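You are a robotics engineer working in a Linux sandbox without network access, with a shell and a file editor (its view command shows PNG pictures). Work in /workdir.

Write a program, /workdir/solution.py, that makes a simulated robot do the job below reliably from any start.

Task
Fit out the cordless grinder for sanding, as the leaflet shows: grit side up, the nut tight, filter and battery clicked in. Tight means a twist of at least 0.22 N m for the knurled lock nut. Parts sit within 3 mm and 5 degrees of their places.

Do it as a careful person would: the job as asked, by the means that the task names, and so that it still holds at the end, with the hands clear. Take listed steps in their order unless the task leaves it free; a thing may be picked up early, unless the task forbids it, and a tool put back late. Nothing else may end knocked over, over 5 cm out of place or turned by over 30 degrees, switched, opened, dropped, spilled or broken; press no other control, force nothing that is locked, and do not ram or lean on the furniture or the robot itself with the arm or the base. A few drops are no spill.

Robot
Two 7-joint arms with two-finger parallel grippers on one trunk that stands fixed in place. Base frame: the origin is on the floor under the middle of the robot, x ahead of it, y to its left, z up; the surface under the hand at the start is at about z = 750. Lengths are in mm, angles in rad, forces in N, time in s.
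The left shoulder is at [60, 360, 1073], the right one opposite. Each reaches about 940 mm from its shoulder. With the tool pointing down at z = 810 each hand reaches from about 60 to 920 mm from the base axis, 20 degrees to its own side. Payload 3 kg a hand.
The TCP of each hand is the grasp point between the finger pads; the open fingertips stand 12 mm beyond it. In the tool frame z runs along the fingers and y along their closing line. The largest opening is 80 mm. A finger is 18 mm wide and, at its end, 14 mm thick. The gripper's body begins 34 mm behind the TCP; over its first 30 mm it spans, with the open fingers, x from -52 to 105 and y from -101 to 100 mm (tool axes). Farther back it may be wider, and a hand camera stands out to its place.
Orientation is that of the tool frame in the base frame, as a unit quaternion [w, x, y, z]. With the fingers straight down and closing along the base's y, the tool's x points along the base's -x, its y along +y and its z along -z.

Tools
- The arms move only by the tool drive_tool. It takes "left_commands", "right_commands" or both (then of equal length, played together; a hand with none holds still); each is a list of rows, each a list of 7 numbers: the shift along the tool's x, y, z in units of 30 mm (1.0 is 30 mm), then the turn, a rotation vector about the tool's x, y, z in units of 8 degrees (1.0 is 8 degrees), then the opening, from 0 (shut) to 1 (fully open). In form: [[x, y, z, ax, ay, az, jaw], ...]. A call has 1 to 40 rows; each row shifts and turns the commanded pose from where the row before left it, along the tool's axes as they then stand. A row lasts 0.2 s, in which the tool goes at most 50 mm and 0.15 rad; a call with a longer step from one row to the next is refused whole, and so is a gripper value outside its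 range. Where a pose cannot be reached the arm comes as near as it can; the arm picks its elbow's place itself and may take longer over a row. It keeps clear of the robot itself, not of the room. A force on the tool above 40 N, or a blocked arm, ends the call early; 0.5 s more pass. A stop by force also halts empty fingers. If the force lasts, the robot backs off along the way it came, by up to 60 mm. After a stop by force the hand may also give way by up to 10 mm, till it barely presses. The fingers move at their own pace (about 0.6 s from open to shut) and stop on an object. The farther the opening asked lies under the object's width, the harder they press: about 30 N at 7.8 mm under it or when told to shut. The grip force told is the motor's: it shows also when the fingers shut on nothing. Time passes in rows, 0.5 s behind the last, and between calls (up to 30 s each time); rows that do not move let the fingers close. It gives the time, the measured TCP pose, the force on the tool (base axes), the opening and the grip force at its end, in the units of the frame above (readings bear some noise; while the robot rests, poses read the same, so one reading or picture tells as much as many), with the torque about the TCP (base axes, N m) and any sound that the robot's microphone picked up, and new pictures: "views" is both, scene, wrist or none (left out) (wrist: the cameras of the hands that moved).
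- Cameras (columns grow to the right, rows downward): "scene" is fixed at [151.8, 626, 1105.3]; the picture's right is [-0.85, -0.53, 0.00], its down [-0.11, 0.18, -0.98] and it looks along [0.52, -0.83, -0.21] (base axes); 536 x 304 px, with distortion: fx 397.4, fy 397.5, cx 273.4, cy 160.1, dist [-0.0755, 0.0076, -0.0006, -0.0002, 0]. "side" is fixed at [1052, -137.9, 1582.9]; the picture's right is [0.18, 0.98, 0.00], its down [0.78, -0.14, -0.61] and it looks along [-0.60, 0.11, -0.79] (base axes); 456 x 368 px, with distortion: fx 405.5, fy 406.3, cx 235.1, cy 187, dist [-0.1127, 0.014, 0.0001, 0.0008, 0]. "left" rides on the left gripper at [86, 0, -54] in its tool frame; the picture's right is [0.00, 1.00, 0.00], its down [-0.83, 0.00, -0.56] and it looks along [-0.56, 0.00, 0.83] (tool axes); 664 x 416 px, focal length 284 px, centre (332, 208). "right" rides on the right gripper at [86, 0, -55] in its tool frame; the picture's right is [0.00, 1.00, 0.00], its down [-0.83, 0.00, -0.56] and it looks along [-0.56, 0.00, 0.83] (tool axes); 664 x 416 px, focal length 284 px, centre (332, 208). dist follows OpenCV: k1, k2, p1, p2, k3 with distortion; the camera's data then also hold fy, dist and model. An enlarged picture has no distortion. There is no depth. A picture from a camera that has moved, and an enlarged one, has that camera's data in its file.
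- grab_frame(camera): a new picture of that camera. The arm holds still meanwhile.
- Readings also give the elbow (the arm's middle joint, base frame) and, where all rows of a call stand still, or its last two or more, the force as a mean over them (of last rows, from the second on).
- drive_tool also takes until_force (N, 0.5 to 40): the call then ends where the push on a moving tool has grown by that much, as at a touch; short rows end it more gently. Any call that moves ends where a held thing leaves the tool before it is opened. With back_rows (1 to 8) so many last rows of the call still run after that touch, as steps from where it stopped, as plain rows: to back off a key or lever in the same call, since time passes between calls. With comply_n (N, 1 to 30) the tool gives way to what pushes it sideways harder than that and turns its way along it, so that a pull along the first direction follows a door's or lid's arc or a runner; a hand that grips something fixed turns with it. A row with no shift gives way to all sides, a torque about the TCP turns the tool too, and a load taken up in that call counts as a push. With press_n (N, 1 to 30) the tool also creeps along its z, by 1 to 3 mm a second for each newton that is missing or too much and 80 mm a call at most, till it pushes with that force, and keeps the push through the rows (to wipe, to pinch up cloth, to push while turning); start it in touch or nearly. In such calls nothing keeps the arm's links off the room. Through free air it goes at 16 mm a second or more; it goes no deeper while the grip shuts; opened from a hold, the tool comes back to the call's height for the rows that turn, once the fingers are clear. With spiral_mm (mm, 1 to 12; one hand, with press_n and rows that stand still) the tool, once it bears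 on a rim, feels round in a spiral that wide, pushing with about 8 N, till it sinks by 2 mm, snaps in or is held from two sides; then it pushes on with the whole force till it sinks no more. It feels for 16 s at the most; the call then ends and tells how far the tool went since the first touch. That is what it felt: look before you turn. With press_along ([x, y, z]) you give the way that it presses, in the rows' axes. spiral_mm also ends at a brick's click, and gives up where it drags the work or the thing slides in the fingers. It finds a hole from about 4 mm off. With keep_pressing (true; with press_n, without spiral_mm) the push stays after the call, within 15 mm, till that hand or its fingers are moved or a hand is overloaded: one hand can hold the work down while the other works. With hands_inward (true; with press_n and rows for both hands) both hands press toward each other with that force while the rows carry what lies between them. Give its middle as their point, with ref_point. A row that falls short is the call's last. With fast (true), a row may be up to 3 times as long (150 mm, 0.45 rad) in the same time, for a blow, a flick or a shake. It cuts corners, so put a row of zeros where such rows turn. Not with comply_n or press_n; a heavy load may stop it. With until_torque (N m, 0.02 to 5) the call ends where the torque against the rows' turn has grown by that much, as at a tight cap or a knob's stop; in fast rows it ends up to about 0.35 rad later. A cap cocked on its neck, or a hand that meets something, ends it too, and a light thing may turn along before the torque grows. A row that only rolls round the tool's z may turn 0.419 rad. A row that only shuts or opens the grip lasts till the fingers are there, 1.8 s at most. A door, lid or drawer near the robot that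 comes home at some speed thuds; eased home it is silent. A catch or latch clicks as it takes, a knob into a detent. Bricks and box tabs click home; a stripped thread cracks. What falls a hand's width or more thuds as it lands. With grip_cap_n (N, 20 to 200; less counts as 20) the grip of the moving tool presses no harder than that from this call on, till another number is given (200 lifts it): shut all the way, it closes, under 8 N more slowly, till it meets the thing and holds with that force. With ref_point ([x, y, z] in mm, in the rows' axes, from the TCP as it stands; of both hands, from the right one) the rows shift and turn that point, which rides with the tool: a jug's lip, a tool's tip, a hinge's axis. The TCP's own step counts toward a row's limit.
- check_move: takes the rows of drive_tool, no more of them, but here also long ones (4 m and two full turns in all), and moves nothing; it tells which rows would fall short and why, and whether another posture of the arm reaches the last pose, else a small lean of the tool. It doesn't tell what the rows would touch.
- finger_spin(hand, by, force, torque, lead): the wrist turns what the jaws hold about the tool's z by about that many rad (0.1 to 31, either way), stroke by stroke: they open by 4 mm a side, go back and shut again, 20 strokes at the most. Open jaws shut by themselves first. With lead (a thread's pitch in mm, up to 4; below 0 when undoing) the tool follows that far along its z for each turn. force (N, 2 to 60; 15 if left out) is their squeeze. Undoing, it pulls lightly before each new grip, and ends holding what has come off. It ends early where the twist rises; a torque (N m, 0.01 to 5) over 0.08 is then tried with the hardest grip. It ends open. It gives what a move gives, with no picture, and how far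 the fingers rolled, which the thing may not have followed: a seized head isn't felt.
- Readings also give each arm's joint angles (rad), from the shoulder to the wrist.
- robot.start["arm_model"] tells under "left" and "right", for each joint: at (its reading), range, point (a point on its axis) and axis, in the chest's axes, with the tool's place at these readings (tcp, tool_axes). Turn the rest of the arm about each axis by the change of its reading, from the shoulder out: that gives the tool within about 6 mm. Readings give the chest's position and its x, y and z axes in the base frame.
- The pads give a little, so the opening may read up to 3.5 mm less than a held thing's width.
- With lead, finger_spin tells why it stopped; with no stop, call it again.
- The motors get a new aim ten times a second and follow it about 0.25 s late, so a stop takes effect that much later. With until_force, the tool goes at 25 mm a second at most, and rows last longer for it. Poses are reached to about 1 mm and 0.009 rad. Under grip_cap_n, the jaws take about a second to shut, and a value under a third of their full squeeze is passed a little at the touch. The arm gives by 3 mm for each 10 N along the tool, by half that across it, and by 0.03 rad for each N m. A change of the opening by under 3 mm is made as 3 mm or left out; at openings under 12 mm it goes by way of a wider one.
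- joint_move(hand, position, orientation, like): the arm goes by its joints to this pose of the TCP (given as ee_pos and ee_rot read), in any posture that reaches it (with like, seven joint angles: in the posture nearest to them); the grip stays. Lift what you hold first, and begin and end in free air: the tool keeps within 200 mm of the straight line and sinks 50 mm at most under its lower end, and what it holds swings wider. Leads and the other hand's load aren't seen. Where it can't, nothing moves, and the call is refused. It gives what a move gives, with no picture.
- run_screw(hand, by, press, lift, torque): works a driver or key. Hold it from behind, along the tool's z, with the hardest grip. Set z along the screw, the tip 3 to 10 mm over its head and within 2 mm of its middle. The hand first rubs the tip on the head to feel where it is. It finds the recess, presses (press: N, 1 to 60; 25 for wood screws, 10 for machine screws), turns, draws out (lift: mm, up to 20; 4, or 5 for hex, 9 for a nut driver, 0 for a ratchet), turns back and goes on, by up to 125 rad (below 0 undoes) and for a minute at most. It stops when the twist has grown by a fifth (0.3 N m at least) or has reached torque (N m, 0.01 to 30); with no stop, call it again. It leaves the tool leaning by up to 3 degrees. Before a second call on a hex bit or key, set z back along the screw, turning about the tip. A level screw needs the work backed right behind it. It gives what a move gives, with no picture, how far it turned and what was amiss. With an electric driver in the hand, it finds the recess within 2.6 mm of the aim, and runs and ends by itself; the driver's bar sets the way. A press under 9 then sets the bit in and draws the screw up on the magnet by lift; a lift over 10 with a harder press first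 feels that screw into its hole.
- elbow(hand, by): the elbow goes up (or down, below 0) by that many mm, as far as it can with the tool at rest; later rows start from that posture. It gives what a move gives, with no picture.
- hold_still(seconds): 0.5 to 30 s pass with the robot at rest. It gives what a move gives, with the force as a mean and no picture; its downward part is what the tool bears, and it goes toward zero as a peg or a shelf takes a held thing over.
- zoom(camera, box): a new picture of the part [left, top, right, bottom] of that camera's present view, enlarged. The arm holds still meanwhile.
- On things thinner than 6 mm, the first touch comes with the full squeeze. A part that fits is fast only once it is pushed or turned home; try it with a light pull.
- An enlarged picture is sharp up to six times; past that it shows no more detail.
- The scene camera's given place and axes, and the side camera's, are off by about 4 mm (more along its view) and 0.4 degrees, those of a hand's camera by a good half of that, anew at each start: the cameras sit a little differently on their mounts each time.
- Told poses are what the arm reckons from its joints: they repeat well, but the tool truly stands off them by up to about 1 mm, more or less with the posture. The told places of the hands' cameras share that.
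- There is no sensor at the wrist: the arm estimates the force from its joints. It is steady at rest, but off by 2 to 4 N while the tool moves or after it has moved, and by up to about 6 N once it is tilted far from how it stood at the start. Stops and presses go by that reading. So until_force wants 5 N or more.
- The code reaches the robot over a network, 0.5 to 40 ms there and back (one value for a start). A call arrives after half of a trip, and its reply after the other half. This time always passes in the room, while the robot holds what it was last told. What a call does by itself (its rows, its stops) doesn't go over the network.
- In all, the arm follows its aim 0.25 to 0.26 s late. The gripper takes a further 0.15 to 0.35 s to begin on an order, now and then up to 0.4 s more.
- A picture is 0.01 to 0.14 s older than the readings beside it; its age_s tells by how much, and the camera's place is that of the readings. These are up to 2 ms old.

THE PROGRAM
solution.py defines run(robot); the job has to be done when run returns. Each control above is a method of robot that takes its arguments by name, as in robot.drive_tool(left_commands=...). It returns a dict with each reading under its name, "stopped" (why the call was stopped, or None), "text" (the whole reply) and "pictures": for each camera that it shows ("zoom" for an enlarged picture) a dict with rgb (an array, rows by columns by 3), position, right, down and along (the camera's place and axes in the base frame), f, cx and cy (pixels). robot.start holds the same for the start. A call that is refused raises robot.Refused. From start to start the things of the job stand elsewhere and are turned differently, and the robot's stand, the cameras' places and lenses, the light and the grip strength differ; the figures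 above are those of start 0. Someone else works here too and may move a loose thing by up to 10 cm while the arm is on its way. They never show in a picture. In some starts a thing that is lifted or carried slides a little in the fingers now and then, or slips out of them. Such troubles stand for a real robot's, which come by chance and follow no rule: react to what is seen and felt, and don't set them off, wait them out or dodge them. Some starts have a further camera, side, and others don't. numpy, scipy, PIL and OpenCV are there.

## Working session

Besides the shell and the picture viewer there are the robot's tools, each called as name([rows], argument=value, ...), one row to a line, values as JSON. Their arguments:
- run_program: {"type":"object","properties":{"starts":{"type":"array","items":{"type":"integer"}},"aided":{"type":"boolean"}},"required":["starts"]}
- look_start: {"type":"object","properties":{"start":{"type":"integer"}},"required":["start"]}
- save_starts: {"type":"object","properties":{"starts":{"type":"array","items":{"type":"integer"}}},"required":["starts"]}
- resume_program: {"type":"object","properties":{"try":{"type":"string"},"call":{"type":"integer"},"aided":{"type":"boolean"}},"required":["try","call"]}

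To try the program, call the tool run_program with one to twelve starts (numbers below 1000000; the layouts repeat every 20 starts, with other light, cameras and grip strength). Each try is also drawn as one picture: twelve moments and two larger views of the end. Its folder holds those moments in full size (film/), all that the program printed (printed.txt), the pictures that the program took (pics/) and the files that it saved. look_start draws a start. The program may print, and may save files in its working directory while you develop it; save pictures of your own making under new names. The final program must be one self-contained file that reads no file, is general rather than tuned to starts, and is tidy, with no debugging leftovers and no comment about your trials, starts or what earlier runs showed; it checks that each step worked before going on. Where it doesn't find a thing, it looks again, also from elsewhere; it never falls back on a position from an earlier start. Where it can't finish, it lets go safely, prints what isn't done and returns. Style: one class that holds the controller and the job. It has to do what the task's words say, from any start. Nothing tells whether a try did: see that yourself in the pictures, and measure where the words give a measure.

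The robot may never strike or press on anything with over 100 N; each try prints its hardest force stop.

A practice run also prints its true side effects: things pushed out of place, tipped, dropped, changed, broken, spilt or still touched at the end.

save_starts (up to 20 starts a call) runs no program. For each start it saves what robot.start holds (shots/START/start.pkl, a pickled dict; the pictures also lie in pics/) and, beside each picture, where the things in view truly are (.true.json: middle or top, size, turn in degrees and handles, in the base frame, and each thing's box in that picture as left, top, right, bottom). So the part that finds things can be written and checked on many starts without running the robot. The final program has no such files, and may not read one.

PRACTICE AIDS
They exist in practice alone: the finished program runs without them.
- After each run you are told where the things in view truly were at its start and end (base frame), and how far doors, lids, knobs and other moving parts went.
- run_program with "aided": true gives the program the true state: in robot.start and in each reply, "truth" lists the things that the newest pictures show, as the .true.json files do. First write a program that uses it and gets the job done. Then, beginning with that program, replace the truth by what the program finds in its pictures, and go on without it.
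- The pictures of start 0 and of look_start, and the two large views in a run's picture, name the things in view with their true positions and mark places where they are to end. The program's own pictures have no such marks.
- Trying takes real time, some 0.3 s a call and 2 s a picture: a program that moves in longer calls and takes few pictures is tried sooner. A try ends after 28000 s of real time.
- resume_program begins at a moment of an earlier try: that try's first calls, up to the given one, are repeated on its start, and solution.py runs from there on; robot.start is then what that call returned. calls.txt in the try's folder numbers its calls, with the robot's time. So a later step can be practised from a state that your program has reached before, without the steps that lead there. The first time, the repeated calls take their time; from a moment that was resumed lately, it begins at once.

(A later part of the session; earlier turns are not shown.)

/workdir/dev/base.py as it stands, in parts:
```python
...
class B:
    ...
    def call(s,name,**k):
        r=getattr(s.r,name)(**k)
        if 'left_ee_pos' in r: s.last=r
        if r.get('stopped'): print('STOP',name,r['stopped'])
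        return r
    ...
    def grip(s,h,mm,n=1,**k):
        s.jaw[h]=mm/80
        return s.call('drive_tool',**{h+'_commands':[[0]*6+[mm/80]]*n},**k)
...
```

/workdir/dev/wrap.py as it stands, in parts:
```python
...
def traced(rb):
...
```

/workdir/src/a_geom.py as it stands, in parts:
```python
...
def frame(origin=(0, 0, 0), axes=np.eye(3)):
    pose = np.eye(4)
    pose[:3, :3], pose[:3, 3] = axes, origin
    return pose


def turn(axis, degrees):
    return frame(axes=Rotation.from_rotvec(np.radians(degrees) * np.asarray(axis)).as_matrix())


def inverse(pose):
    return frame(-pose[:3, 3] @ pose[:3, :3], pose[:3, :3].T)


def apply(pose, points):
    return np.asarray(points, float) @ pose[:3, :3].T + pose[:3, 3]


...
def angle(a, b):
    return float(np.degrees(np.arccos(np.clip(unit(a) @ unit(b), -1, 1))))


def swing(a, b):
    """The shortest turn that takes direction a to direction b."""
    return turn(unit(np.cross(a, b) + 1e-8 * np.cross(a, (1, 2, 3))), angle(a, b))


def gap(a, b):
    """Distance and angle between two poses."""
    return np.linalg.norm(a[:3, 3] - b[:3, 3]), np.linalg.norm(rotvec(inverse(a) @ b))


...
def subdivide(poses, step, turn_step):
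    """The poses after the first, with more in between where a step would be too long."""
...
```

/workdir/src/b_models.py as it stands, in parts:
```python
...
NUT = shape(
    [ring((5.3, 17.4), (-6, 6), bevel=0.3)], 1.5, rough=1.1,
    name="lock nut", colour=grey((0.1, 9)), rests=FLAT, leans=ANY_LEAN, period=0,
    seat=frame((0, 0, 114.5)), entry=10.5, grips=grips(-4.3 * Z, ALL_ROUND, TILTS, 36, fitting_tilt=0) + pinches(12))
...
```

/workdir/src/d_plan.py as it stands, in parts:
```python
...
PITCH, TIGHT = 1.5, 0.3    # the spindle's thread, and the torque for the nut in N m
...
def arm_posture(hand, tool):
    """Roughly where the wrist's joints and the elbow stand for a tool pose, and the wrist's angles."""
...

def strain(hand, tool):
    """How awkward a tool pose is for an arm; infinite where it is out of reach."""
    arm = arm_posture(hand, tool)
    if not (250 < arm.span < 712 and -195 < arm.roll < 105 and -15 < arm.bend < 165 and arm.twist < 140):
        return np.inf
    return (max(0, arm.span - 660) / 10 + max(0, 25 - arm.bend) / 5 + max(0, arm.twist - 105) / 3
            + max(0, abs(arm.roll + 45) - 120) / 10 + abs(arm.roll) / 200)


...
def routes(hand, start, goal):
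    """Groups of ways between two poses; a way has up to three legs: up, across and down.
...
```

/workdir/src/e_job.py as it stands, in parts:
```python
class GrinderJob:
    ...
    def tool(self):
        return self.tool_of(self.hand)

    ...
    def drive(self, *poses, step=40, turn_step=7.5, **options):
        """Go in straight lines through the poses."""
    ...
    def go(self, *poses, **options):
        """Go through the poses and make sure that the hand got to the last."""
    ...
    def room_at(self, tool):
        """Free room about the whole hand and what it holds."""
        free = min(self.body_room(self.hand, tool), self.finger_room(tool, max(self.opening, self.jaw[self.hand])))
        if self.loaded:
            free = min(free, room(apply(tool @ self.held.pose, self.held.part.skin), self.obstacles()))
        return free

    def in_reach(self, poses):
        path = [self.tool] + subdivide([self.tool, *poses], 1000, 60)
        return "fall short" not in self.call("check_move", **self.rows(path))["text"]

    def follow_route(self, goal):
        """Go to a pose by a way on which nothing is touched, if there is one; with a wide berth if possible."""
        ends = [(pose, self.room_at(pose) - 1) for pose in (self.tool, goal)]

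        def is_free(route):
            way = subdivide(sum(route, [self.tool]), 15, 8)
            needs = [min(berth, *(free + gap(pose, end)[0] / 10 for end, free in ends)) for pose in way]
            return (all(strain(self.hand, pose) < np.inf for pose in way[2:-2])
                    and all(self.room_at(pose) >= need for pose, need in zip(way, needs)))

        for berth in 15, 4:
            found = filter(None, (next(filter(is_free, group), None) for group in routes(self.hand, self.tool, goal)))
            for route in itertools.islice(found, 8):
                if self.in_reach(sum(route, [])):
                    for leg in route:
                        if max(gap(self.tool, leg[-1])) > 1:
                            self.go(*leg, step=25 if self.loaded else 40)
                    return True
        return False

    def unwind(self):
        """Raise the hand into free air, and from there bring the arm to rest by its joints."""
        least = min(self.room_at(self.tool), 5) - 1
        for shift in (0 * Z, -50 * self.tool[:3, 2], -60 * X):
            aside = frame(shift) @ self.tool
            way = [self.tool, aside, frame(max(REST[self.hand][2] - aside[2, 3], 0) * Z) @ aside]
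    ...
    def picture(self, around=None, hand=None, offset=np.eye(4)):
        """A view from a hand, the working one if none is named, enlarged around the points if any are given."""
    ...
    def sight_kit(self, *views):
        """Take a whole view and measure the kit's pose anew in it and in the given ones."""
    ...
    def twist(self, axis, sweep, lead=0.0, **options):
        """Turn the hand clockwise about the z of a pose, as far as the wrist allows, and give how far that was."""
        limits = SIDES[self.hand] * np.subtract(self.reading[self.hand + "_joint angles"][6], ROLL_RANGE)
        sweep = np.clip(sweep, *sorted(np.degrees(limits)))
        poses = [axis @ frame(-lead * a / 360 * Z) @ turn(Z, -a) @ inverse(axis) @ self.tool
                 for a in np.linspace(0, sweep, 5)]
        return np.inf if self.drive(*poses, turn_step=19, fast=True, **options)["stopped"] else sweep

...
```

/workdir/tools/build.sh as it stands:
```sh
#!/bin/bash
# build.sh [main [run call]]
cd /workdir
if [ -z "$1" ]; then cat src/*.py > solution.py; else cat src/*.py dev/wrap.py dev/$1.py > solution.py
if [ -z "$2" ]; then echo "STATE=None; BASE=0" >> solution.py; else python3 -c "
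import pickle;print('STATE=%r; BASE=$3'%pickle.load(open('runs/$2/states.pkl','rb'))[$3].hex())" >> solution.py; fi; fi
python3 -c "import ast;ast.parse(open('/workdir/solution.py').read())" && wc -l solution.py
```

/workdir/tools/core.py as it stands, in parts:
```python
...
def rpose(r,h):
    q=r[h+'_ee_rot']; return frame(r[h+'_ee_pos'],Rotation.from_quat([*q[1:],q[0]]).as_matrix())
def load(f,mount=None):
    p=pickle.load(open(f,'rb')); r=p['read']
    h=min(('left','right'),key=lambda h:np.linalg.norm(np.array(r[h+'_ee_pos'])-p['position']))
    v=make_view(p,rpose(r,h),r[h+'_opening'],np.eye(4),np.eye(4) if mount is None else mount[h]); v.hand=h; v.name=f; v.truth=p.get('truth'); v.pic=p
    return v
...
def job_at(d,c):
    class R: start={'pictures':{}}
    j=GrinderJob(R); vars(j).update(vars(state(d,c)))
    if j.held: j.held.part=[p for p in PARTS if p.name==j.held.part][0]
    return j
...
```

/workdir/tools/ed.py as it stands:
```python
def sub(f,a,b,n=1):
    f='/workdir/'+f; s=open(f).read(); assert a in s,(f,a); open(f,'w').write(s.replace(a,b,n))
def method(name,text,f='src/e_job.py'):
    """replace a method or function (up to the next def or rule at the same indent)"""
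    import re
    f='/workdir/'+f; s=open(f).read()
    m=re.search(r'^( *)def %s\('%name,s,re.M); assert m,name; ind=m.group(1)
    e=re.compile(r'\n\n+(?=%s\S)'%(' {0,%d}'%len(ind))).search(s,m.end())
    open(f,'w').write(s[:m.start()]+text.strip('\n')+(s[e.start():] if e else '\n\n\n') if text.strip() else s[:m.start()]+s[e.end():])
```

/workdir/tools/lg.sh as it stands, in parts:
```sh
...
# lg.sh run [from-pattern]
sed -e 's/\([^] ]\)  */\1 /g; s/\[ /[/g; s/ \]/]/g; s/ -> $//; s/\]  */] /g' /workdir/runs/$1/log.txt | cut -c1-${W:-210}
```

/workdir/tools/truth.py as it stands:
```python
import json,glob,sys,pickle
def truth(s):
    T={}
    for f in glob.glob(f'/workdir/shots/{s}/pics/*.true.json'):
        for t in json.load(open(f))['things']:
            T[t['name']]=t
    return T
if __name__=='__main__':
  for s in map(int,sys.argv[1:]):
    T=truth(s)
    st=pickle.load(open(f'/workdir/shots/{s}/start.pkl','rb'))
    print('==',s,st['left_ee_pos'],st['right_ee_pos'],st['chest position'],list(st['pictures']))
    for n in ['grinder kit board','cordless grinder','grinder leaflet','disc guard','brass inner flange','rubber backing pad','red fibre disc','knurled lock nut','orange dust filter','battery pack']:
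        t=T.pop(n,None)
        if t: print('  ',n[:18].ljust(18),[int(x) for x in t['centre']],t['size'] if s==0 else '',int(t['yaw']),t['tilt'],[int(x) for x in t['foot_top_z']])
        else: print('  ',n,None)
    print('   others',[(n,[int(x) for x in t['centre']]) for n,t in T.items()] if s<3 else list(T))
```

```bash
cd /workdir && cat > tools/t_bend.py <<'EOF'
exec(open('/workdir/tools/core.py').read())
out=[]
for d in sorted(glob.glob('/workdir/runs/0[34]*')):
    if not os.path.exists(d+'/rec.pkl'): continue
    st,log=pickle.load(open(d+'/rec.pkl','rb')); read=dict(st)
    for i,(n,k,r) in enumerate(log,1):
        if isinstance(r,str): continue
        if n=='drive_tool':
            h=list(k)[0].split('_')[0]; rows=np.array(list(k.values())[0]); T=rpose(read,h); P=[T]
            for w in rows: P.append(P[-1]@frame(w[:3]*30)@turn(w[3:6],8))
            if gap(P[0],P[-1])[0]>100:
                A=[arm_posture(h,p) for p in P]; b=[a.bend for a in A]; t=[a.twist for a in A]
                j0,j1=read[h+'_joint angles'],r[h+'_joint angles']
                out.append((min(b),d[-11:],i,h[0],b[0],b[-1],max(t),t[-1],j0[2],j0[4],j0[5],j1[2],j1[4],j1[5],np.linalg.norm(A[-1].links[-1]-r[h+'_elbow'])))
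        read.update(r)
out.sort(); print(len(out))
for o in out:
    if o[0]<20 or o[13]<0.3 or abs(o[12])>2.1: print('minb %3.0f %s %d %s b %3.0f>%3.0f tw max %3.0f end %3.0f | j3,5,6 %.1f %.1f %.1f > %.1f %.1f %.1f | elbow off %.0f'%o)
print(np.histogram([o[0] for o in out],[-20,0,10,15,20,25,30,35,40,200]))
EOF
python3 tools/t_bend.py | head -70
```

```text
2110
minb -10 040_start41 359 r b  86> 35 tw max 100 end  74 | j3,5,6 -0.7 -0.4 1.4 > -0.6 2.9 -0.6 | elbow off 192
minb  -5 038_start40 98 r b  91> 36 tw max 104 end  82 | j3,5,6 0.0 0.1 1.4 > -0.8 2.9 -0.3 | elbow off 249
minb  -4 040_start62 209 l b  79> 48 tw max 107 end  97 | j3,5,6 1.0 -0.1 1.1 > 0.4 -1.9 0.9 | elbow off 21
minb  -4 038_start42 173 l b  79> 48 tw max 107 end  97 | j3,5,6 1.2 -0.4 1.1 > 0.8 -1.9 1.0 | elbow off 47
minb  -4 038_start48 190 l b  79> 48 tw max 107 end  97 | j3,5,6 1.2 -0.4 1.1 > 0.8 -1.9 1.0 | elbow off 50
minb  -2 038_start48 168 l b  78> 28 tw max 112 end  41 | j3,5,6 0.6 -1.7 1.6 > 1.1 -0.9 0.3 | elbow off 204
minb  -2 038_start42 147 l b  78> 35 tw max 112 end  39 | j3,5,6 0.5 -1.7 1.5 > 1.1 -0.7 0.4 | elbow off 203
minb  -0 032_start18 144 l b  77> 41 tw max 118 end  26 | j3,5,6 0.4 -1.8 1.5 > 1.0 -0.7 0.6 | elbow off 173
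minb  -0 038_start58 160 l b  72> 56 tw max 111 end  21 | j3,5,6 0.4 -1.8 1.4 > 1.0 -0.5 0.8 | elbow off 145
minb   0 032_start13 167 l b  75> 44 tw max 105 end  98 | j3,5,6 1.2 -0.4 1.1 > 0.5 -1.9 1.0 | elbow off 47
minb   0 040_start62 187 l b  82> 34 tw max 115 end  34 | j3,5,6 0.1 -1.6 1.5 > 0.9 -0.4 0.3 | elbow off 143
minb   1 /031_start3 169 l b  72> 55 tw max 109 end  20 | j3,5,6 0.3 -1.7 1.4 > 0.9 -0.4 0.8 | elbow off 127
minb   1 040_start43 159 l b  66> 51 tw max 104 end  95 | j3,5,6 0.9 -0.2 0.9 > 0.4 -1.8 1.0 | elbow off 31
minb   1 038_start49 227 l b  74> 45 tw max 105 end  97 | j3,5,6 0.8 -0.0 1.0 > -0.4 -1.8 0.7 | elbow off 38
minb   2 032_start13 148 l b  80> 41 tw max 104 end  35 | j3,5,6 0.5 -1.7 1.6 > 1.1 -0.7 0.6 | elbow off 202
minb   2 035_start14 167 l b  43> 86 tw max 101 end  80 | j3,5,6 0.3 0.6 0.5 > -1.5 0.3 0.9 | elbow off 306
minb   3 040_start72 115 l b  40> 57 tw max  83 end  83 | j3,5,6 0.4 0.9 0.5 > -1.2 -1.0 0.5 | elbow off 145
minb   3 038_start44 138 l b  40> 57 tw max  81 end  81 | j3,5,6 0.1 1.0 0.6 > -1.3 -0.8 0.5 | elbow off 167
minb   3 040_start50 102 l b  36> 51 tw max  83 end  83 | j3,5,6 0.3 0.9 0.5 > -1.3 -0.9 0.4 | elbow off 157
minb   3 040_start41 105 l b  41> 57 tw max  83 end  82 | j3,5,6 1.1 0.4 0.4 > -0.2 -1.5 0.9 | elbow off 13
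minb   4 038_start47 109 l b  40> 57 tw max  82 end  81 | j3,5,6 0.1 1.0 0.6 > -1.3 -0.8 0.5 | elbow off 167
minb   4 040_start64 128 l b  41> 57 tw max  82 end  82 | j3,5,6 0.2 1.0 0.6 > -1.3 -0.8 0.5 | elbow off 166
minb   4 038_start52 168 l b  40> 63 tw max  80 end  78 | j3,5,6 -0.1 1.1 0.6 > -1.2 -0.7 0.6 | elbow off 159
minb   4 038_start49 205 l b  82> 41 tw max 105 end  31 | j3,5,6 -0.1 -1.5 1.4 > 0.8 -0.2 0.4 | elbow off 119
minb   4 040_start66 133 l b  40> 57 tw max  81 end  81 | j3,5,6 0.4 0.9 0.5 > -1.1 -1.0 0.6 | elbow off 122
minb   4 040_start67 108 l b  40> 57 tw max  81 end  81 | j3,5,6 0.2 1.0 0.6 > -1.2 -0.9 0.5 | elbow off 152
minb   4 038_start57 151 l b  40> 57 tw max  81 end  81 | j3,5,6 0.1 1.1 0.6 > -1.3 -0.8 0.5 | elbow off 170
minb   4 038_start46 140 l b  41> 57 tw max  81 end  81 | j3,5,6 0.4 0.9 0.5 > -1.1 -1.0 0.6 | elbow off 127
minb   4 /031_start9 144 l b  80> 47 tw max 103 end  27 | j3,5,6 -0.1 -1.4 1.3 > 0.7 -0.2 0.6 | elbow off 106
minb   4 032_start19 145 l b  80> 49 tw max 102 end  26 | j3,5,6 0.5 -1.7 1.6 > 1.1 -0.7 0.7 | elbow off 181
minb   4 040_start43 141 l b  72> 46 tw max 103 end  20 | j3,5,6 0.2 -1.7 1.3 > 0.8 -0.3 0.6 | elbow off 110
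minb   4 040_start60 131 l b  41> 57 tw max  82 end  82 | j3,5,6 0.1 1.0 0.6 > -1.3 -0.8 0.5 | elbow off 165
minb   5 037_start10 44 r b  26>  5 tw max 162 end 135 | j3,5,6 0.7 -2.9 0.8 > 0.8 -2.6 0.3 | elbow off 23
minb   5 037_start10 57 r b   5> 27 tw max 163 end 163 | j3,5,6 1.4 -2.5 0.4 > 0.7 -2.9 0.8 | elbow off 140
minb   5 037_start10 62 r b  27>  5 tw max 162 end 136 | j3,5,6 0.7 -2.9 0.8 > 0.9 -2.6 0.3 | elbow off 22
minb   6 032_start14 160 l b  46> 86 tw max  97 end  81 | j3,5,6 0.7 -0.1 0.5 > -1.4 0.2 0.9 | elbow off 295
minb   8 040_start45 157 l b  52> 91 tw max  93 end  78 | j3,5,6 1.0 -0.5 0.7 > -0.8 -0.8 1.2 | elbow off 114
minb   8 032_start12 163 l b  46> 89 tw max  91 end  80 | j3,5,6 0.6 -0.0 0.5 > -1.4 0.0 1.0 | elbow off 224
minb   9 032_start16 187 l b  52> 50 tw max  95 end  92 | j3,5,6 -0.3 0.9 0.8 > -1.4 1.0 0.3 | elbow off 350
minb   9 040_start60 187 l b  47> 89 tw max  90 end  80 | j3,5,6 -0.2 0.8 0.7 > -1.5 0.2 1.0 | elbow off 248
minb   9 040_start64 185 l b  47> 89 tw max  91 end  80 | j3,5,6 -0.2 0.8 0.7 > -1.5 0.2 1.0 | elbow off 252
minb   9 /034_start4 207 l b  46> 88 tw max  90 end  79 | j3,5,6 0.5 0.1 0.6 > -1.4 0.1 1.0 | elbow off 230
minb   9 038_start46 254 r b  47>111 tw max  70 end  20 | j3,5,6 0.5 -1.4 0.9 > 1.2 -0.3 1.7 | elbow off 167
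minb   9 040_start41 158 l b  47> 89 tw max  90 end  79 | j3,5,6 0.5 0.1 0.6 > -1.4 0.1 1.0 | elbow off 229
minb  10 /035_start4 198 l b  47> 88 tw max  90 end  79 | j3,5,6 0.5 0.1 0.6 > -1.4 0.1 1.0 | elbow off 226
minb  10 038_start46 242 r b  86> 46 tw max  63 end  56 | j3,5,6 -0.4 -0.2 1.3 > 0.5 -1.4 0.9 | elbow off 69
minb  10 032_start19 170 l b  10> 88 tw max  11 end   0 | j3,5,6 0.9 -1.3 0.2 > 2.4 -0.6 1.5 | elbow off 233
minb  10 031_start10 165 l b  54> 83 tw max  92 end  82 | j3,5,6 0.7 -0.1 0.7 > -1.4 0.1 0.8 | elbow off 261
minb  11 /031_start1 166 l b  49> 89 tw max  89 end  79 | j3,5,6 1.1 -0.8 0.7 > 0.4 -1.6 1.7 | elbow off 44
minb  11 /031_start4 182 l b  48> 89 tw max  88 end  79 | j3,5,6 0.5 0.1 0.6 > -1.4 0.1 1.0 | elbow off 234
minb  11 /031_start6 186 l b  49> 89 tw max  88 end  79 | j3,5,6 0.8 -0.3 0.6 > -1.4 -0.0 1.0 | elbow off 220
minb  12 /031_start7 168 l b  49> 89 tw max  87 end  79 | j3,5,6 0.5 0.1 0.6 > -1.4 0.1 1.0 | elbow off 230
minb  12 040_start60 238 r b  54> 39 tw max  42 end  42 | j3,5,6 0.2 0.7 0.8 > 0.3 -1.0 0.6 | elbow off 15
minb  12 /034_start1 194 l b  51> 89 tw max  87 end  79 | j3,5,6 1.2 -0.8 0.8 > 0.5 -1.7 1.7 | elbow off 59
minb  13 /031_start3 224 l b  73> 83 tw max 101 end   0 | j3,5,6 0.8 -1.9 1.6 > 1.3 -1.1 1.5 | elbow off 114
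minb  13 040_start43 191 l b  72> 81 tw max  99 end   0 | j3,5,6 0.4 -1.7 1.4 > 0.7 -0.6 1.3 | elbow off 63
minb  15 /035_start1 224 l b  87> 41 tw max  86 end  15 | j3,5,6 0.0 -1.4 1.5 > 0.4 -0.1 0.5 | elbow off 58
minb  16 038_start46 171 l b  86> 42 tw max  84 end  17 | j3,5,6 -0.8 -0.8 1.1 > -0.3 0.7 0.6 | elbow off 48
minb  19 038_start46 229 l b  91> 85 tw max  79 end   4 | j3,5,6 -0.5 -1.1 1.4 > -0.8 0.3 1.3 | elbow off 56
minb  24 037_start10 14 r b  30> 26 tw max 112 end 112 | j3,5,6 0.1 0.3 0.3 > -0.2 -2.2 0.5 | elbow off 27
minb  24 /035_start1 111 r b  83> 24 tw max   2 end   1 | j3,5,6 -0.0 0.0 1.2 > 0.0 -0.0 0.2 | elbow off 2
minb  24 /035_start1 128 r b  83> 24 tw max   4 end   1 | j3,5,6 0.0 0.1 1.2 > 0.0 -0.1 0.2 | elbow off 3
minb  25 /035_start1 145 r b  83> 25 tw max   3 end   0 | j3,5,6 0.0 0.1 1.2 > -0.1 0.0 0.2 | elbow off 4
minb  25 /031_start7 67 r b  90> 25 tw max   5 end   0 | j3,5,6 0.1 0.1 1.4 > 0.0 -0.0 0.2 | elbow off 1
minb  25 /033_start7 69 r b  90> 25 tw max   5 end   0 | j3,5,6 0.1 0.1 1.4 > -0.0 0.0 0.2 | elbow off 1
minb  25 040_start67 59 r b  90> 25 tw max   5 end   0 | j3,5,6 0.1 0.1 1.4 > -0.0 0.0 0.2 | elbow off 4
minb  25 038_start47 67 r b  90> 25 tw max   5 end   1 | j3,5,6 0.1 0.1 1.4 > 0.0 -0.0 0.2 | elbow off 1
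minb  25 032_start15 40 l b  71> 25 tw max  12 end  12 | j3,5,6 0.2 0.1 1.0 > 0.2 0.2 0.2 | elbow off 18
minb  26 /035_start1 94 r b  90> 26 tw max   5 end   0 | j3,5,6 0.0 0.1 1.4 > -0.0 0.0 0.2 | elbow off 1Exception ignored on flushing sys.stdout:
BrokenPipeError: [Errno 32] Broken pipe
```

```bash
cd /workdir && cat > /tmp/e.py <<'EOF'
exec(open('/workdir/tools/ed.py').read())
method('follow_route','''
    def follow_route(self, goal):
        """Go to a pose by a way on which nothing is touched, if there is one.

        If possible the way leaves a wide berth and keeps the wrist bent, since a straight one may flip over.
        """
        ends = [(pose, self.room_at(pose) - 1) for pose in (self.tool, goal)]
        bent = min(24, *(arm_posture(self.hand, pose).bend - 3 for pose, _ in ends))

        def is_free(route):
            way = subdivide(sum(route, [self.tool]), 15, 8)
            needs = (min(berth, *(free + gap(pose, end)[0] / 10 for end, free in ends)) for pose in way)
            return (all(strain(self.hand, pose, least_bend) < np.inf for pose in way[2:-2])
                    and all(self.room_at(pose) >= need for pose, need in zip(way, needs)))

        for least_bend, berth in itertools.product((bent, min(bent, 0)), (15, 4)):
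            found = filter(None, (next(filter(is_free, group), None) for group in routes(self.hand, self.tool, goal)))
            for route in itertools.islice(found, 5):
                if self.in_reach(sum(route, [])):
                    for leg in route:
                        if max(gap(self.tool, leg[-1])) > 1:
                            self.go(*leg, step=25 if self.loaded else 40)
                    return True
        return False
''')
sub('src/d_plan.py','def strain(hand, tool):','def strain(hand, tool, least_bend=3):')
sub('src/d_plan.py','-15 < arm.bend < 165','least_bend < arm.bend < 165')
EOF
python3 /tmp/e.py; cat > tools/t_route.py <<'EOF'
exec(open('/workdir/tools/core.py').read())
import re
for d in sys.argv[1:]:
    st,log=pickle.load(open(d+'/rec.pkl','rb'))
    for l in open(d+'/log.txt'):
        m=re.match(r'\[(\d+)\] +travel <\[(.*?)\] \[(.*?)\]>',l)
        if not m or '!!' in l: continue
        c=int(m[1]); goal=frame(np.array(m[2].split(),float))@turn(np.array(m[3].split(),float),1)
        j=job_at(d,c); h=j.hand
        if min(arm_posture(h,p).bend for p in subdivide([j.tool,goal],15,8))>24: continue
        legs=[]; j.in_reach=lambda p:legs.append(p) or True; j.go=lambda *a,**k:0; t=time.time()
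        ok=j.follow_route(goal)
        way=subdivide([j.tool]+legs[0],15,8) if ok else [goal]; A=[arm_posture(h,p) for p in way]
        print(d[-11:],c,h[0],j.held.part.name if j.held else '-',ok,'n%d'%len(way),'bend ends %.0f %.0f min %.0f twist %.0f zmax %.0f'%(arm_posture(h,j.tool).bend,A[-1].bend,min(a.bend for a in A),max(a.twist for a in A),max(p[2,3] for p in way)),'%.0fs'%(time.time()-t),flush=True)
EOF
(timeout 500 python3 tools/t_route.py runs/040_start{41,43,45,50,60} > /tmp/a.txt 2>&1 & timeout 500 python3 tools/t_route.py runs/040_start{62,64,66} runs/038_start{40,48,49,58} > /tmp/b.txt 2>&1; wait); cat /tmp/a.txt /tmp/b.txt | head -60
```

```text
040_start41 102 l backing pad True n56 bend ends 30 87 min 31 twist 77 zmax 995 1s
040_start41 155 l fibre disc True n37 bend ends 41 88 min 42 twist 79 zmax 990 4s
040_start41 357 r - True n71 bend ends 86 35 min 30 twist 74 zmax 1150 0s
040_start43 107 l backing pad True n56 bend ends 46 73 min 41 twist 87 zmax 998 1s
040_start43 138 l - True n47 bend ends 72 59 min 31 twist 91 zmax 927 0s
040_start43 156 l fibre disc True n53 bend ends 57 75 min 36 twist 90 zmax 992 5s
040_start43 188 l - True n43 bend ends 72 71 min 29 twist 91 zmax 919 0s
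040_start45 106 l backing pad True n55 bend ends 39 79 min 39 twist 82 zmax 995 1s
040_start45 154 l fibre disc True n38 bend ends 46 90 min 47 twist 78 zmax 990 4s
040_start50 99 l backing pad True n57 bend ends 25 79 min 26 twist 80 zmax 996 1s
040_start50 155 l fibre disc True n35 bend ends 47 83 min 42 twist 83 zmax 1028 3s
040_start60 128 l backing pad True n56 bend ends 31 87 min 31 twist 77 zmax 995 1s
040_start60 184 l fibre disc True n37 bend ends 41 88 min 42 twist 80 zmax 990 4s
040_start60 235 r lock nut True n55 bend ends 42 30 min 30 twist 57 zmax 945 1s
040_start62 117 l backing pad True n56 bend ends 40 79 min 36 twist 82 zmax 995 1s
040_start62 184 l - True n46 bend ends 82 64 min 32 twist 88 zmax 926 0s
040_start62 206 l fibre disc True n55 bend ends 67 81 min 41 twist 84 zmax 1031 1s
040_start62 397 l - True n36 bend ends 65 49 min 26 twist 56 zmax 923 0s
040_start64 60 r - True n41 bend ends 90 28 min 28 twist 21 zmax 1001 0s
040_start64 125 l backing pad True n56 bend ends 30 87 min 30 twist 77 zmax 994 1s
040_start64 182 l fibre disc True n37 bend ends 41 88 min 42 twist 80 zmax 991 4s
040_start64 411 l - True n41 bend ends 28 88 min 28 twist 90 zmax 1150 0s
040_start66 130 l backing pad True n56 bend ends 30 87 min 30 twist 76 zmax 997 1s
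040_start66 189 l fibre disc True n35 bend ends 42 88 min 42 twist 80 zmax 1028 3s
038_start40 96 r - True n57 bend ends 91 36 min 26 twist 82 zmax 1083 0s
038_start48 135 l backing pad True n56 bend ends 40 79 min 36 twist 82 zmax 995 1s
038_start48 165 l - True n47 bend ends 77 65 min 32 twist 86 zmax 927 0s
038_start48 187 l fibre disc True n55 bend ends 66 81 min 41 twist 85 zmax 1033 1s
038_start48 408 l - True n6 bend ends 71 -2 min -2 twist 63 zmax 835 0s
038_start48 417 l battery True n20 bend ends -1 100 min -1 twist 57 zmax 870 0s
038_start49 164 l backing pad True n55 bend ends 36 82 min 34 twist 79 zmax 997 1s
038_start49 202 l - True n46 bend ends 82 64 min 37 twist 84 zmax 926 0s
038_start49 224 l fibre disc True n56 bend ends 66 83 min 46 twist 82 zmax 1032 1s
038_start49 262 l - True n59 bend ends 81 88 min 33 twist 84 zmax 1150 0s
038_start58 127 l backing pad True n55 bend ends 66 72 min 34 twist 88 zmax 997 1s
038_start58 157 l - True n47 bend ends 72 63 min 28 twist 94 zmax 926 0s
038_start58 175 l fibre disc True n44 bend ends 65 76 min 26 twist 90 zmax 1028 3s
```

```bash
cd /workdir && cat > /tmp/e.py <<'EOF'
exec(open('/workdir/tools/ed.py').read())
sub('src/d_plan.py','least_bend=3','least_bend=-15')
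sub('src/d_plan.py','max(0, 25 - arm.bend) / 5','max(0, 25 - arm.bend) ** 2 / 50')
EOF
python3 /tmp/e.py; cat > dev/m_spin.py <<'EOF'
def main(rb):
    j=traced(rb)
    r=j.call("finger_spin", hand=j.hand, by=15, force=20, torque=TIGHT, lead=PITCH)
    print(r['text'][-420:])
EOF
tools/build.sh m_spin 040_start41 246; sed -n 244,250p runs/040_start41/calls.txt | cut -c1-150
```

```text
1982 solution.py
244 348.8 s drive_tool
245 415.5 s finger_spin
246 475.6 s finger_spin
247 504.3 s finger_spin
248 505.6 s drive_tool
249 506.9 s drive_tool
250 507.1 s check_move
```

resume_program(try="040_start41", call=246)

```text
start 41: the program ran to its end; ended at 504 s after 1 calls; force stops 1, the hardest at 195 N; side effects: none; picture: runs/041_start41/film.png
truly, at the start (base frame, mm): disc guard middle [688.0, 264.0, 770.0], turned 152.0 degrees; brass inner flange middle [449.0, -310.0, 754.0], turned 130.0 degrees; rubber backing pad middle [715.0, 0.0, 803.0], turned -90.0 degrees; red fibre disc middle [715.0, -135.0, 805.0], turned -90.0 degrees; knurled lock nut middle [692.0, -223.0, 774.0], turned 76.0 degrees; orange dust filter middle [710.0, -285.0, 793.0], turned -90.0 degrees; battery pack middle [572.0, 237.0, 787.0], turned 90.0 degrees; glue spreader middle [575.0, 555.0, 1021.0], turned -65.0 degrees; used sanding disc middle [535.0, 405.0, 851.0], turned -90.0 degrees; grinder pad middle [535.0, 405.0, 844.0], turned to 0.0 degrees (shut 0.0, open 360.0); cut-off glue bottle middle [575.0, 555.0, 885.0], turned -90.0 degrees; cordless grinder middle [604.0, -71.0, 833.0], turned -90.0 degrees; angle grinder middle [656.0, 405.0, 786.0], turned 180.0 degrees; flat file middle [605.0, 325.0, 752.0], turned 3.0 degrees; grinder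 leaflet middle [866.0, -85.0, 901.0], turned -90.0 degrees; grinder kit board middle [720.0, -85.0, 785.0], turned -90.0 degrees
truly, at the end (base frame, mm): disc guard middle [611.0, -161.0, 858.0], turned -89.0 degrees; brass inner flange middle [611.0, -182.0, 857.0], turned -136.0 degrees; rubber backing pad middle [610.0, -183.0, 868.0], turned -139.0 degrees; red fibre disc middle [610.0, -183.0, 876.0], turned -86.0 degrees; knurled lock nut middle [611.0, -182.0, 883.0], turned 91.0 degrees; orange dust filter middle [723.0, -289.0, 792.0], turned -88.0 degrees; battery pack middle [574.0, 240.0, 786.0], turned 90.0 degrees; cordless grinder middle [608.0, -73.0, 833.0], turned -89.0 degrees; grinder kit board middle [724.0, -87.0, 785.0], turned -90.0 degrees; glue spreader middle [575.0, 555.0, 1021.0], turned -65.0 degrees; grinder leaflet middle [870.0, -84.0, 901.0], turned -89.0 degrees; laminate chip middle [720.0, -400.0, 751.0], turned 50.0 degrees; laminate chip middle [390.0, -365.0, 751.0], turned -30.0 degrees; used sanding disc middle [535.0, 405.0, 851.0], turned -90.0 degrees; grinder pad middle [535.0, 405.0, 844.0], turned to 0.0 degrees (shut 0.0, open 360.0); cut-off glue bottle middle [575.0, 555.0, 885.0], turned -90.0 degrees
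truly, parts that move: grinder pad turns from 0 (shut) to 360 (open) degrees: 0 at the start, 0 to 0 on the way, 0 at the end
es: [0.827, 0.333, -0.501, 2.182, 0.239, 0.6, 1.895]
right_elbow: [205.0, -261.0, 1348.0]
chest position: [0.4, 0.4, 1073.0]
chest axes: [[1.0, -0.0003, -0.0004], [0.0003, 1.0, -0.0003], [0.0004, 0.0003, 1.0]]
stops so far: 1, the hardest at 195 N
stopped: the force on the tool passed its limit at 195 N (the readings are from after the stop); the commanded pose is now the measured one
fingers rolled: 5.707
strokes: 3
```

```bash
cd /workdir && cat > dev/m_spin.py <<'EOF'
def main(rb):
    j=traced(rb); h=j.hand
    def show(n,r):
        T=inverse(j.kit)@j.tool
        print(n,T[:3,3].round(1),'t%.1f'%angle(T[:3,2],-Z),'F',r[h+'_force'],'M',r[h+'_torque'],'o',r[h+'_opening'],r[h+'_grasp_force'],'j7 %.2f'%r[h+'_joint angles'][6],r.get('fingers rolled',''),r.get('strokes',''),(r['stopped'] or '')[:50])
    r=j.call("finger_spin", hand=h, by=5.55, force=20, torque=TIGHT, lead=PITCH); show('spin',r)
    j.picture(apply(j.kit@NUT.seat,NUT.skin))
    if r['stopped']: return
    for k in range(8):
        r=j.call("finger_spin", hand=h, by=0.1, force=20, torque=TIGHT, lead=PITCH); show('spin',r)
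        if r['stopped']: break
    j.picture(apply(j.kit@NUT.seat,NUT.skin))
EOF
tools/build.sh m_spin 040_start41 246
```

```text
1990 solution.py
```

resume_program(try="040_start41", call=246)

```text
start 41: the program ran to its end; ended at 556 s after 11 calls; force stops 0; side effects: sg disc is still touched; picture: runs/042_start41/film.png
truly, at the start (base frame, mm): disc guard middle [688.0, 264.0, 770.0], turned 152.0 degrees; brass inner flange middle [449.0, -310.0, 754.0], turned 130.0 degrees; rubber backing pad middle [715.0, 0.0, 803.0], turned -90.0 degrees; red fibre disc middle [715.0, -135.0, 805.0], turned -90.0 degrees; knurled lock nut middle [692.0, -223.0, 774.0], turned 76.0 degrees; orange dust filter middle [710.0, -285.0, 793.0], turned -90.0 degrees; battery pack middle [572.0, 237.0, 787.0], turned 90.0 degrees; glue spreader middle [575.0, 555.0, 1021.0], turned -65.0 degrees; used sanding disc middle [535.0, 405.0, 851.0], turned -90.0 degrees; grinder pad middle [535.0, 405.0, 844.0], turned to 0.0 degrees (shut 0.0, open 360.0); cut-off glue bottle middle [575.0, 555.0, 885.0], turned -90.0 degrees; cordless grinder middle [604.0, -71.0, 833.0], turned -90.0 degrees; angle grinder middle [656.0, 405.0, 786.0], turned 180.0 degrees; flat file middle [605.0, 325.0, 752.0], turned 3.0 degrees; grinder leaflet middle [866.0, -85.0, 901.0], turned -90.0 degrees; grinder kit board middle [720.0, -85.0, 785.0], turned -90.0 degrees
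truly, at the end (base frame, mm): disc guard middle [605.0, -161.0, 857.0], turned -90.0 degrees; rubber backing pad middle [605.0, -181.0, 868.0], turned -118.0 degrees; red fibre disc middle [605.0, -181.0, 876.0], turned -64.0 degrees; knurled lock nut middle [605.0, -180.0, 882.0], turned 77.0 degrees; orange dust filter middle [710.0, -286.0, 793.0], turned -90.0 degrees; battery pack middle [572.0, 239.0, 786.0], turned 90.0 degrees; cordless grinder middle [604.0, -71.0, 832.0], turned -90.0 degrees; grinder kit board middle [720.0, -86.0, 785.0], turned -90.0 degrees; grinder leaflet middle [866.0, -86.0, 901.0], turned -90.0 degrees; glue spreader middle [575.0, 555.0, 1021.0], turned -65.0 degrees; laminate chip middle [720.0, -400.0, 751.0], turned 50.0 degrees; laminate chip middle [390.0, -365.0, 751.0], turned -30.0 degrees; used sanding disc middle [535.0, 405.0, 851.0], turned -90.0 degrees; grinder pad middle [535.0, 405.0, 844.0], turned to 0.0 degrees (shut 0.0, open 360.0); cut-off glue bottle middle [575.0, 555.0, 885.0], turned -90.0 degrees; laminate chip middle [475.0, 485.0, 751.0], turned -65.0 degrees
truly, parts that move: grinder pad turns from 0 (shut) to 360 (open) degrees: 0 at the start, 0 to 0 on the way, 0 at the end
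spin [ -0.3   1.5 121.1] t0.1 F [-0.3, 0.6, -1.0] M [-0.09, -0.38, 0.22] o 53.7 0.0 j7 1.49 5.55 3 
spin [ -0.3   1.6 121.1] t0.1 F [-0.3, -1.8, -0.1] M [0.33, -0.37, 0.21] o 53.5 0.1 j7 1.58 0.105 1 
spin [ -0.2   1.6 121.2] t0.1 F [-0.3, 0.6, 2.4] M [0.02, -0.31, 0.09] o 53.5 0.1 j7 1.68 0.105 1 
spin [ -0.2   1.6 121.2] t0.1 F [-0.4, -1.6, -0.1] M [0.3, -0.44, 0.05] o 53.5 0.1 j7 1.77 0.105 1 
spin [ -0.1   1.6 121.2] t0.1 F [0.2, 0.1, 0.5] M [0.1, -0.34, 0.08] o 53.5 0.1 j7 1.86 0.105 1 
spin [ -0.1   1.5 121.1] t0.1 F [-0.7, -0.4, 1.6] M [0.16, -0.45, 0.13] o 53.5 0.1 j7 1.95 0.105 1 
spin [ -0.1   1.5 121.1] t0.1 F [-0.6, -0.4, 1.7] M [0.16, -0.44, 0.15] o 53.7 0.1 j7 2.05 0.105 1 
spin [  0.    1.4 121. ] t0.2 F [0.3, 0.1, 0.9] M [0.06, -0.35, 0.26] o 53.5 0.1 j7 2.07 0.105 1 
spin [ -0.4   1.2 121.3] t0.1 F [-0.8, 0.9, -0.4] M [-0.08, -0.25, 0.2] o 53.5 0.1 j7 1.18 0.105 1
```

```bash
cd /workdir && cat > dev/m_spin.py <<'EOF'
def main(rb):
    j=traced(rb); h=j.hand; rng=np.random.default_rng(1)
    def show(n,r):
        T=inverse(j.kit)@j.tool
        print(n,T[:3,3].round(1),'t%.1f'%angle(T[:3,2],-Z),'F',r[h+'_force'],r.get('fingers rolled',''),r.get('strokes',''),(r['stopped'] or '')[:56],r.get('stops so far',''))
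    def centre(z):
        up=swing(j.tool[:3,2],-Z)@j.tool; j.drive(frame(apply(j.kit,z*Z),up[:3,:3]),step=3)
    for k in range(20):
        low=k>=10
        centre(121.5 if low else 124)
        r=j.call("finger_spin", hand=h, by=9, force=20, torque=TIGHT, lead=PITCH if low else 0.01); show('low' if low else 'high',r)
        if 'limit' in str(r['stopped']):
            j.grip(80); centre(170); j.sight_kit(); j.grip(50)
        centre(124); ax=j.kit@frame(114*Z)
        j.twist(ax,360); j.grip(0); j.twist(ax,-15); j.twist(ax,-rng.uniform(120,260)); j.grip(50)
EOF
tools/build.sh m_spin 040_start41 246
```

```text
1993 solution.py
```

resume_program(try="040_start41", call=246)

```text
start 41: the program ran to its end; ended at 1169 s after 160 calls; force stops 0; side effects: none; picture: runs/043_start41/film.png
truly, at the start (base frame, mm): disc guard middle [688.0, 264.0, 770.0], turned 152.0 degrees; brass inner flange middle [449.0, -310.0, 754.0], turned 130.0 degrees; rubber backing pad middle [715.0, 0.0, 803.0], turned -90.0 degrees; red fibre disc middle [715.0, -135.0, 805.0], turned -90.0 degrees; knurled lock nut middle [692.0, -223.0, 774.0], turned 76.0 degrees; orange dust filter middle [710.0, -285.0, 793.0], turned -90.0 degrees; battery pack middle [572.0, 237.0, 787.0], turned 90.0 degrees; glue spreader middle [575.0, 555.0, 1021.0], turned -65.0 degrees; used sanding disc middle [535.0, 405.0, 851.0], turned -90.0 degrees; grinder pad middle [535.0, 405.0, 844.0], turned to 0.0 degrees (shut 0.0, open 360.0); cut-off glue bottle middle [575.0, 555.0, 885.0], turned -90.0 degrees; cordless grinder middle [604.0, -71.0, 833.0], turned -90.0 degrees; angle grinder middle [656.0, 405.0, 786.0], turned 180.0 degrees; flat file middle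 [605.0, 325.0, 752.0], turned 3.0 degrees; grinder leaflet middle [866.0, -85.0, 901.0], turned -90.0 degrees; grinder kit board middle [720.0, -85.0, 785.0], turned -90.0 degrees
truly, at the end (base frame, mm): disc guard middle [606.0, -160.0, 858.0], turned -89.0 degrees; rubber backing pad middle [606.0, -182.0, 868.0], turned 147.0 degrees; red fibre disc middle [605.0, -181.0, 876.0], turned -171.0 degrees; knurled lock nut middle [605.0, -181.0, 882.0], turned 58.0 degrees; orange dust filter middle [710.0, -287.0, 793.0], turned -90.0 degrees; battery pack middle [572.0, 243.0, 785.0], turned 90.0 degrees; cordless grinder middle [604.0, -72.0, 832.0], turned -90.0 degrees; grinder kit board middle [720.0, -87.0, 785.0], turned -90.0 degrees; grinder leaflet middle [866.0, -87.0, 901.0], turned -90.0 degrees; glue spreader middle [575.0, 555.0, 1021.0], turned -65.0 degrees; laminate chip middle [720.0, -400.0, 751.0], turned 50.0 degrees; laminate chip middle [390.0, -365.0, 751.0], turned -30.0 degrees; used sanding disc middle [535.0, 405.0, 851.0], turned -90.0 degrees; grinder pad middle [535.0, 405.0, 844.0], turned to 0.0 degrees (shut 0.0, open 360.0); cut-off glue bottle middle [575.0, 555.0, 885.0], turned -90.0 degrees; laminate chip middle [475.0, 485.0, 751.0], turned -65.0 degrees
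truly, parts that move: grinder pad turns from 0 (shut) to 360 (open) degrees: 0 at the start, 0 to 0 on the way, 0 at the end
high [ -0.6   0.6 121.9] t0.1 F [1.7, 0.9, 1.3] 6.353 5 the twist at the wrist rose to the torque asked for 
high [ -0.3   0.7 123. ] t0.3 F [-0.1, -0.7, -1.1] 3.718 3 the twist at the wrist rose to the torque asked for 
high [ -0.6   0.6 123. ] t0.3 F [2.0, -0.4, -0.5] 4.52 3 the twist at the wrist rose to the torque asked for 
high [  0.3   0.2 123.7] t0.3 F [-0.5, -0.4, -1.0] 2.461 3 the twist at the wrist rose to the torque asked for 
high [  0.2  -0.  122.6] t0.1 F [0.2, 1.2, 0.5] 4.451 3 the twist at the wrist rose to the torque asked for 
high [ -0.3  -0.1 124.2] t0.4 F [-1.6, -0.5, 1.6] 2.705 3 the twist at the wrist rose to the torque asked for 
high [  0.    0.1 124.3] t0.4 F [1.7, -0.7, 1.3] 2.723 3 the twist at the wrist rose to the torque asked for 
high [  0.   -0.2 123.5] t0.1 F [-0.4, -0.2, 1.3] 4.224 3 the twist at the wrist rose to the torque asked for 
high [ -0.3  -0.3 124.2] t0.4 F [0.8, -0.2, 1.5] 4.241 5 the twist at the wrist rose to the torque asked for 
high [ -0.3  -0.1 122.1] t0.2 F [0.4, -1.2, -0.1] 3.578 3 the twist at the wrist rose to the torque asked for 
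low [ -0.2  -0.2 121. ] t0.1 F [0.9, -0.9, 0.3] 1.518 3 the twist at the wrist rose to the torque asked for 
low [  0.2  -0.3 121.3] t0.2 F [-0.6, -1.1, 0.6] 3.822 3 the twist at the wrist rose to the torque asked for 
low [ -0.4  -0.2 121.1] t0.2 F [1.1, 0.2, -0.7] 3.107 3 the twist at the wrist rose to the torque asked for 
low [ -0.2   0.1 121.2] t0.1 F [-0.8, 0.5, 0.7] 2.007 3 the twist at the wrist rose to the torque asked for 
low [ -0.1  -0.1 121.4] t0.4 F [1.4, -0.5, 0.8] 3.019 3 the twist at the wrist rose to the torque asked for 
low [  0.2  -0.2 121.1] t0.4 F [-1.2, -1.1, 0.3] 2.705 3 the twist at the wrist rose to the torque asked for 
low [ -1.   -0.2 121.8] t0.3 F [-1.2, -0.1, 1.1] 4.643 5 the twist at the wrist rose to the torque asked for 
low [ -0.5  -0.2 121.8] t0.5 F [-0.6, -0.4, -0.4] 0.192 2 the twist at the wrist rose to the torque asked for 
low [ -0.2  -0.4 121.1] t0.1 F [1.5, -0.6, 0.6] 3.211 3 the twist at the wrist rose to the torque asked for 
low [ -0.9  -0.5 122. ] t0.4 F [-0.7, -0.8, 0.4] 4.922 6 the twist at the wrist rose to the torque asked for
```

```bash
cd /workdir && cat > dev/m_spin.py <<'EOF'
def main(rb):
    j=traced(rb)
    r=j.call("finger_spin", hand=j.hand, by=6.2, force=20, lead=PITCH)
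    print(r['clock'],r['text'][-220:])
EOF
tools/build.sh m_spin 040_start41 246; sed -n 246,249p runs/042_start41/calls.txt
```

```text
1982 solution.py
246 475.6 s finger_spin
247 505.6 s finger_spin
248 505.6 s zoom
249 511.0 s finger_spin
```

resume_program(try="040_start41", call=246)

```text
start 41: the program ran to its end; ended at 505 s after 1 calls; force stops 0; side effects: sg disc is still touched; picture: runs/044_start41/film.png
truly, at the start (base frame, mm): disc guard middle [688.0, 264.0, 770.0], turned 152.0 degrees; brass inner flange middle [449.0, -310.0, 754.0], turned 130.0 degrees; rubber backing pad middle [715.0, 0.0, 803.0], turned -90.0 degrees; red fibre disc middle [715.0, -135.0, 805.0], turned -90.0 degrees; knurled lock nut middle [692.0, -223.0, 774.0], turned 76.0 degrees; orange dust filter middle [710.0, -285.0, 793.0], turned -90.0 degrees; battery pack middle [572.0, 237.0, 787.0], turned 90.0 degrees; glue spreader middle [575.0, 555.0, 1021.0], turned -65.0 degrees; used sanding disc middle [535.0, 405.0, 851.0], turned -90.0 degrees; grinder pad middle [535.0, 405.0, 844.0], turned to 0.0 degrees (shut 0.0, open 360.0); cut-off glue bottle middle [575.0, 555.0, 885.0], turned -90.0 degrees; cordless grinder middle [604.0, -71.0, 833.0], turned -90.0 degrees; angle grinder middle [656.0, 405.0, 786.0], turned 180.0 degrees; flat file middle [605.0, 325.0, 752.0], turned 3.0 degrees; grinder leaflet middle [866.0, -85.0, 901.0], turned -90.0 degrees; grinder kit board middle [720.0, -85.0, 785.0], turned -90.0 degrees
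truly, at the end (base frame, mm): disc guard middle [605.0, -161.0, 857.0], turned -90.0 degrees; rubber backing pad middle [605.0, -181.0, 868.0], turned -145.0 degrees; red fibre disc middle [605.0, -180.0, 876.0], turned -91.0 degrees; knurled lock nut middle [605.0, -180.0, 882.0], turned 85.0 degrees; orange dust filter middle [710.0, -286.0, 793.0], turned -90.0 degrees; battery pack middle [572.0, 238.0, 786.0], turned 90.0 degrees; cordless grinder middle [604.0, -71.0, 832.0], turned -90.0 degrees; grinder kit board middle [720.0, -86.0, 785.0], turned -90.0 degrees; grinder leaflet middle [866.0, -86.0, 901.0], turned -90.0 degrees; glue spreader middle [575.0, 555.0, 1021.0], turned -65.0 degrees; laminate chip middle [720.0, -400.0, 751.0], turned 50.0 degrees; laminate chip middle [390.0, -365.0, 751.0], turned -30.0 degrees; used sanding disc middle [535.0, 405.0, 851.0], turned -90.0 degrees; grinder pad middle [535.0, 405.0, 844.0], turned to 0.0 degrees (shut 0.0, open 360.0); cut-off glue bottle middle [575.0, 555.0, 885.0], turned -90.0 degrees; laminate chip middle [475.0, 485.0, 751.0], turned -65.0 degrees
truly, parts that move: grinder pad turns from 0 (shut) to 360 (open) degrees: 0 at the start, 0 to 0 on the way, 0 at the end
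505.3 es: [0.827, 0.386, -0.513, 2.122, 0.29, 0.7, 2.061]
right_elbow: [215.0, -250.8, 1338.9]
chest position: [0.1, 0.1, 1073.0]
chest axes: [[1.0, 0.0, 0.0], [0.0, 1.0, 0.0], [0.0, 0.0, 1.0]]
fingers rolled: 6.196
strokes: 3
```

```bash
cd /workdir && cat > dev/m_spin.py <<'EOF'
def main(rb):
    j=traced(rb)
    r=j.call("finger_spin", hand=j.hand, by=15, force=20, lead=PITCH)
    print(r['clock'],r['text'][-260:])
EOF
tools/build.sh m_spin 040_start41 246
```

```text
1982 solution.py
```

resume_program(try="040_start41", call=246)

```text
start 41: the program ran to its end; ended at 522 s after 1 calls; force stops 0; side effects: sg disc is still touched; picture: runs/045_start41/film.png
truly, at the start (base frame, mm): disc guard middle [688.0, 264.0, 770.0], turned 152.0 degrees; brass inner flange middle [449.0, -310.0, 754.0], turned 130.0 degrees; rubber backing pad middle [715.0, 0.0, 803.0], turned -90.0 degrees; red fibre disc middle [715.0, -135.0, 805.0], turned -90.0 degrees; knurled lock nut middle [692.0, -223.0, 774.0], turned 76.0 degrees; orange dust filter middle [710.0, -285.0, 793.0], turned -90.0 degrees; battery pack middle [572.0, 237.0, 787.0], turned 90.0 degrees; glue spreader middle [575.0, 555.0, 1021.0], turned -65.0 degrees; used sanding disc middle [535.0, 405.0, 851.0], turned -90.0 degrees; grinder pad middle [535.0, 405.0, 844.0], turned to 0.0 degrees (shut 0.0, open 360.0); cut-off glue bottle middle [575.0, 555.0, 885.0], turned -90.0 degrees; cordless grinder middle [604.0, -71.0, 833.0], turned -90.0 degrees; angle grinder middle [656.0, 405.0, 786.0], turned 180.0 degrees; flat file middle [605.0, 325.0, 752.0], turned 3.0 degrees; grinder leaflet middle [866.0, -85.0, 901.0], turned -90.0 degrees; grinder kit board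 middle [720.0, -85.0, 785.0], turned -90.0 degrees
truly, at the end (base frame, mm): disc guard middle [605.0, -161.0, 857.0], turned -90.0 degrees; rubber backing pad middle [605.0, -181.0, 868.0], turned -146.0 degrees; red fibre disc middle [605.0, -180.0, 876.0], turned -92.0 degrees; knurled lock nut middle [605.0, -180.0, 882.0], turned 64.0 degrees; orange dust filter middle [710.0, -286.0, 793.0], turned -90.0 degrees; battery pack middle [572.0, 238.0, 786.0], turned 90.0 degrees; cordless grinder middle [604.0, -71.0, 832.0], turned -90.0 degrees; grinder kit board middle [720.0, -86.0, 785.0], turned -90.0 degrees; grinder leaflet middle [866.0, -86.0, 901.0], turned -90.0 degrees; glue spreader middle [575.0, 555.0, 1021.0], turned -65.0 degrees; laminate chip middle [720.0, -400.0, 751.0], turned 50.0 degrees; laminate chip middle [390.0, -365.0, 751.0], turned -30.0 degrees; used sanding disc middle [535.0, 405.0, 851.0], turned -90.0 degrees; grinder pad middle [535.0, 405.0, 844.0], turned to 0.0 degrees (shut 0.0, open 360.0); cut-off glue bottle middle [575.0, 555.0, 885.0], turned -90.0 degrees; laminate chip middle [475.0, 485.0, 751.0], turned -65.0 degrees
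truly, parts that move: grinder pad turns from 0 (shut) to 360 (open) degrees: 0 at the start, 0 to 0 on the way, 0 at the end
522.0 31, 0.147, 0.677, 0.403]
right_elbow: [224.0, -276.0, 1343.1]
chest position: [0.1, 0.1, 1073.0]
chest axes: [[1.0, 0.0, 0.0], [0.0, 1.0, 0.0], [0.0, 0.0, 1.0]]
fingers rolled: 6.545
strokes: 5
stopped: it turns too hard, or the strokes slip, at about 0.42 N m
```

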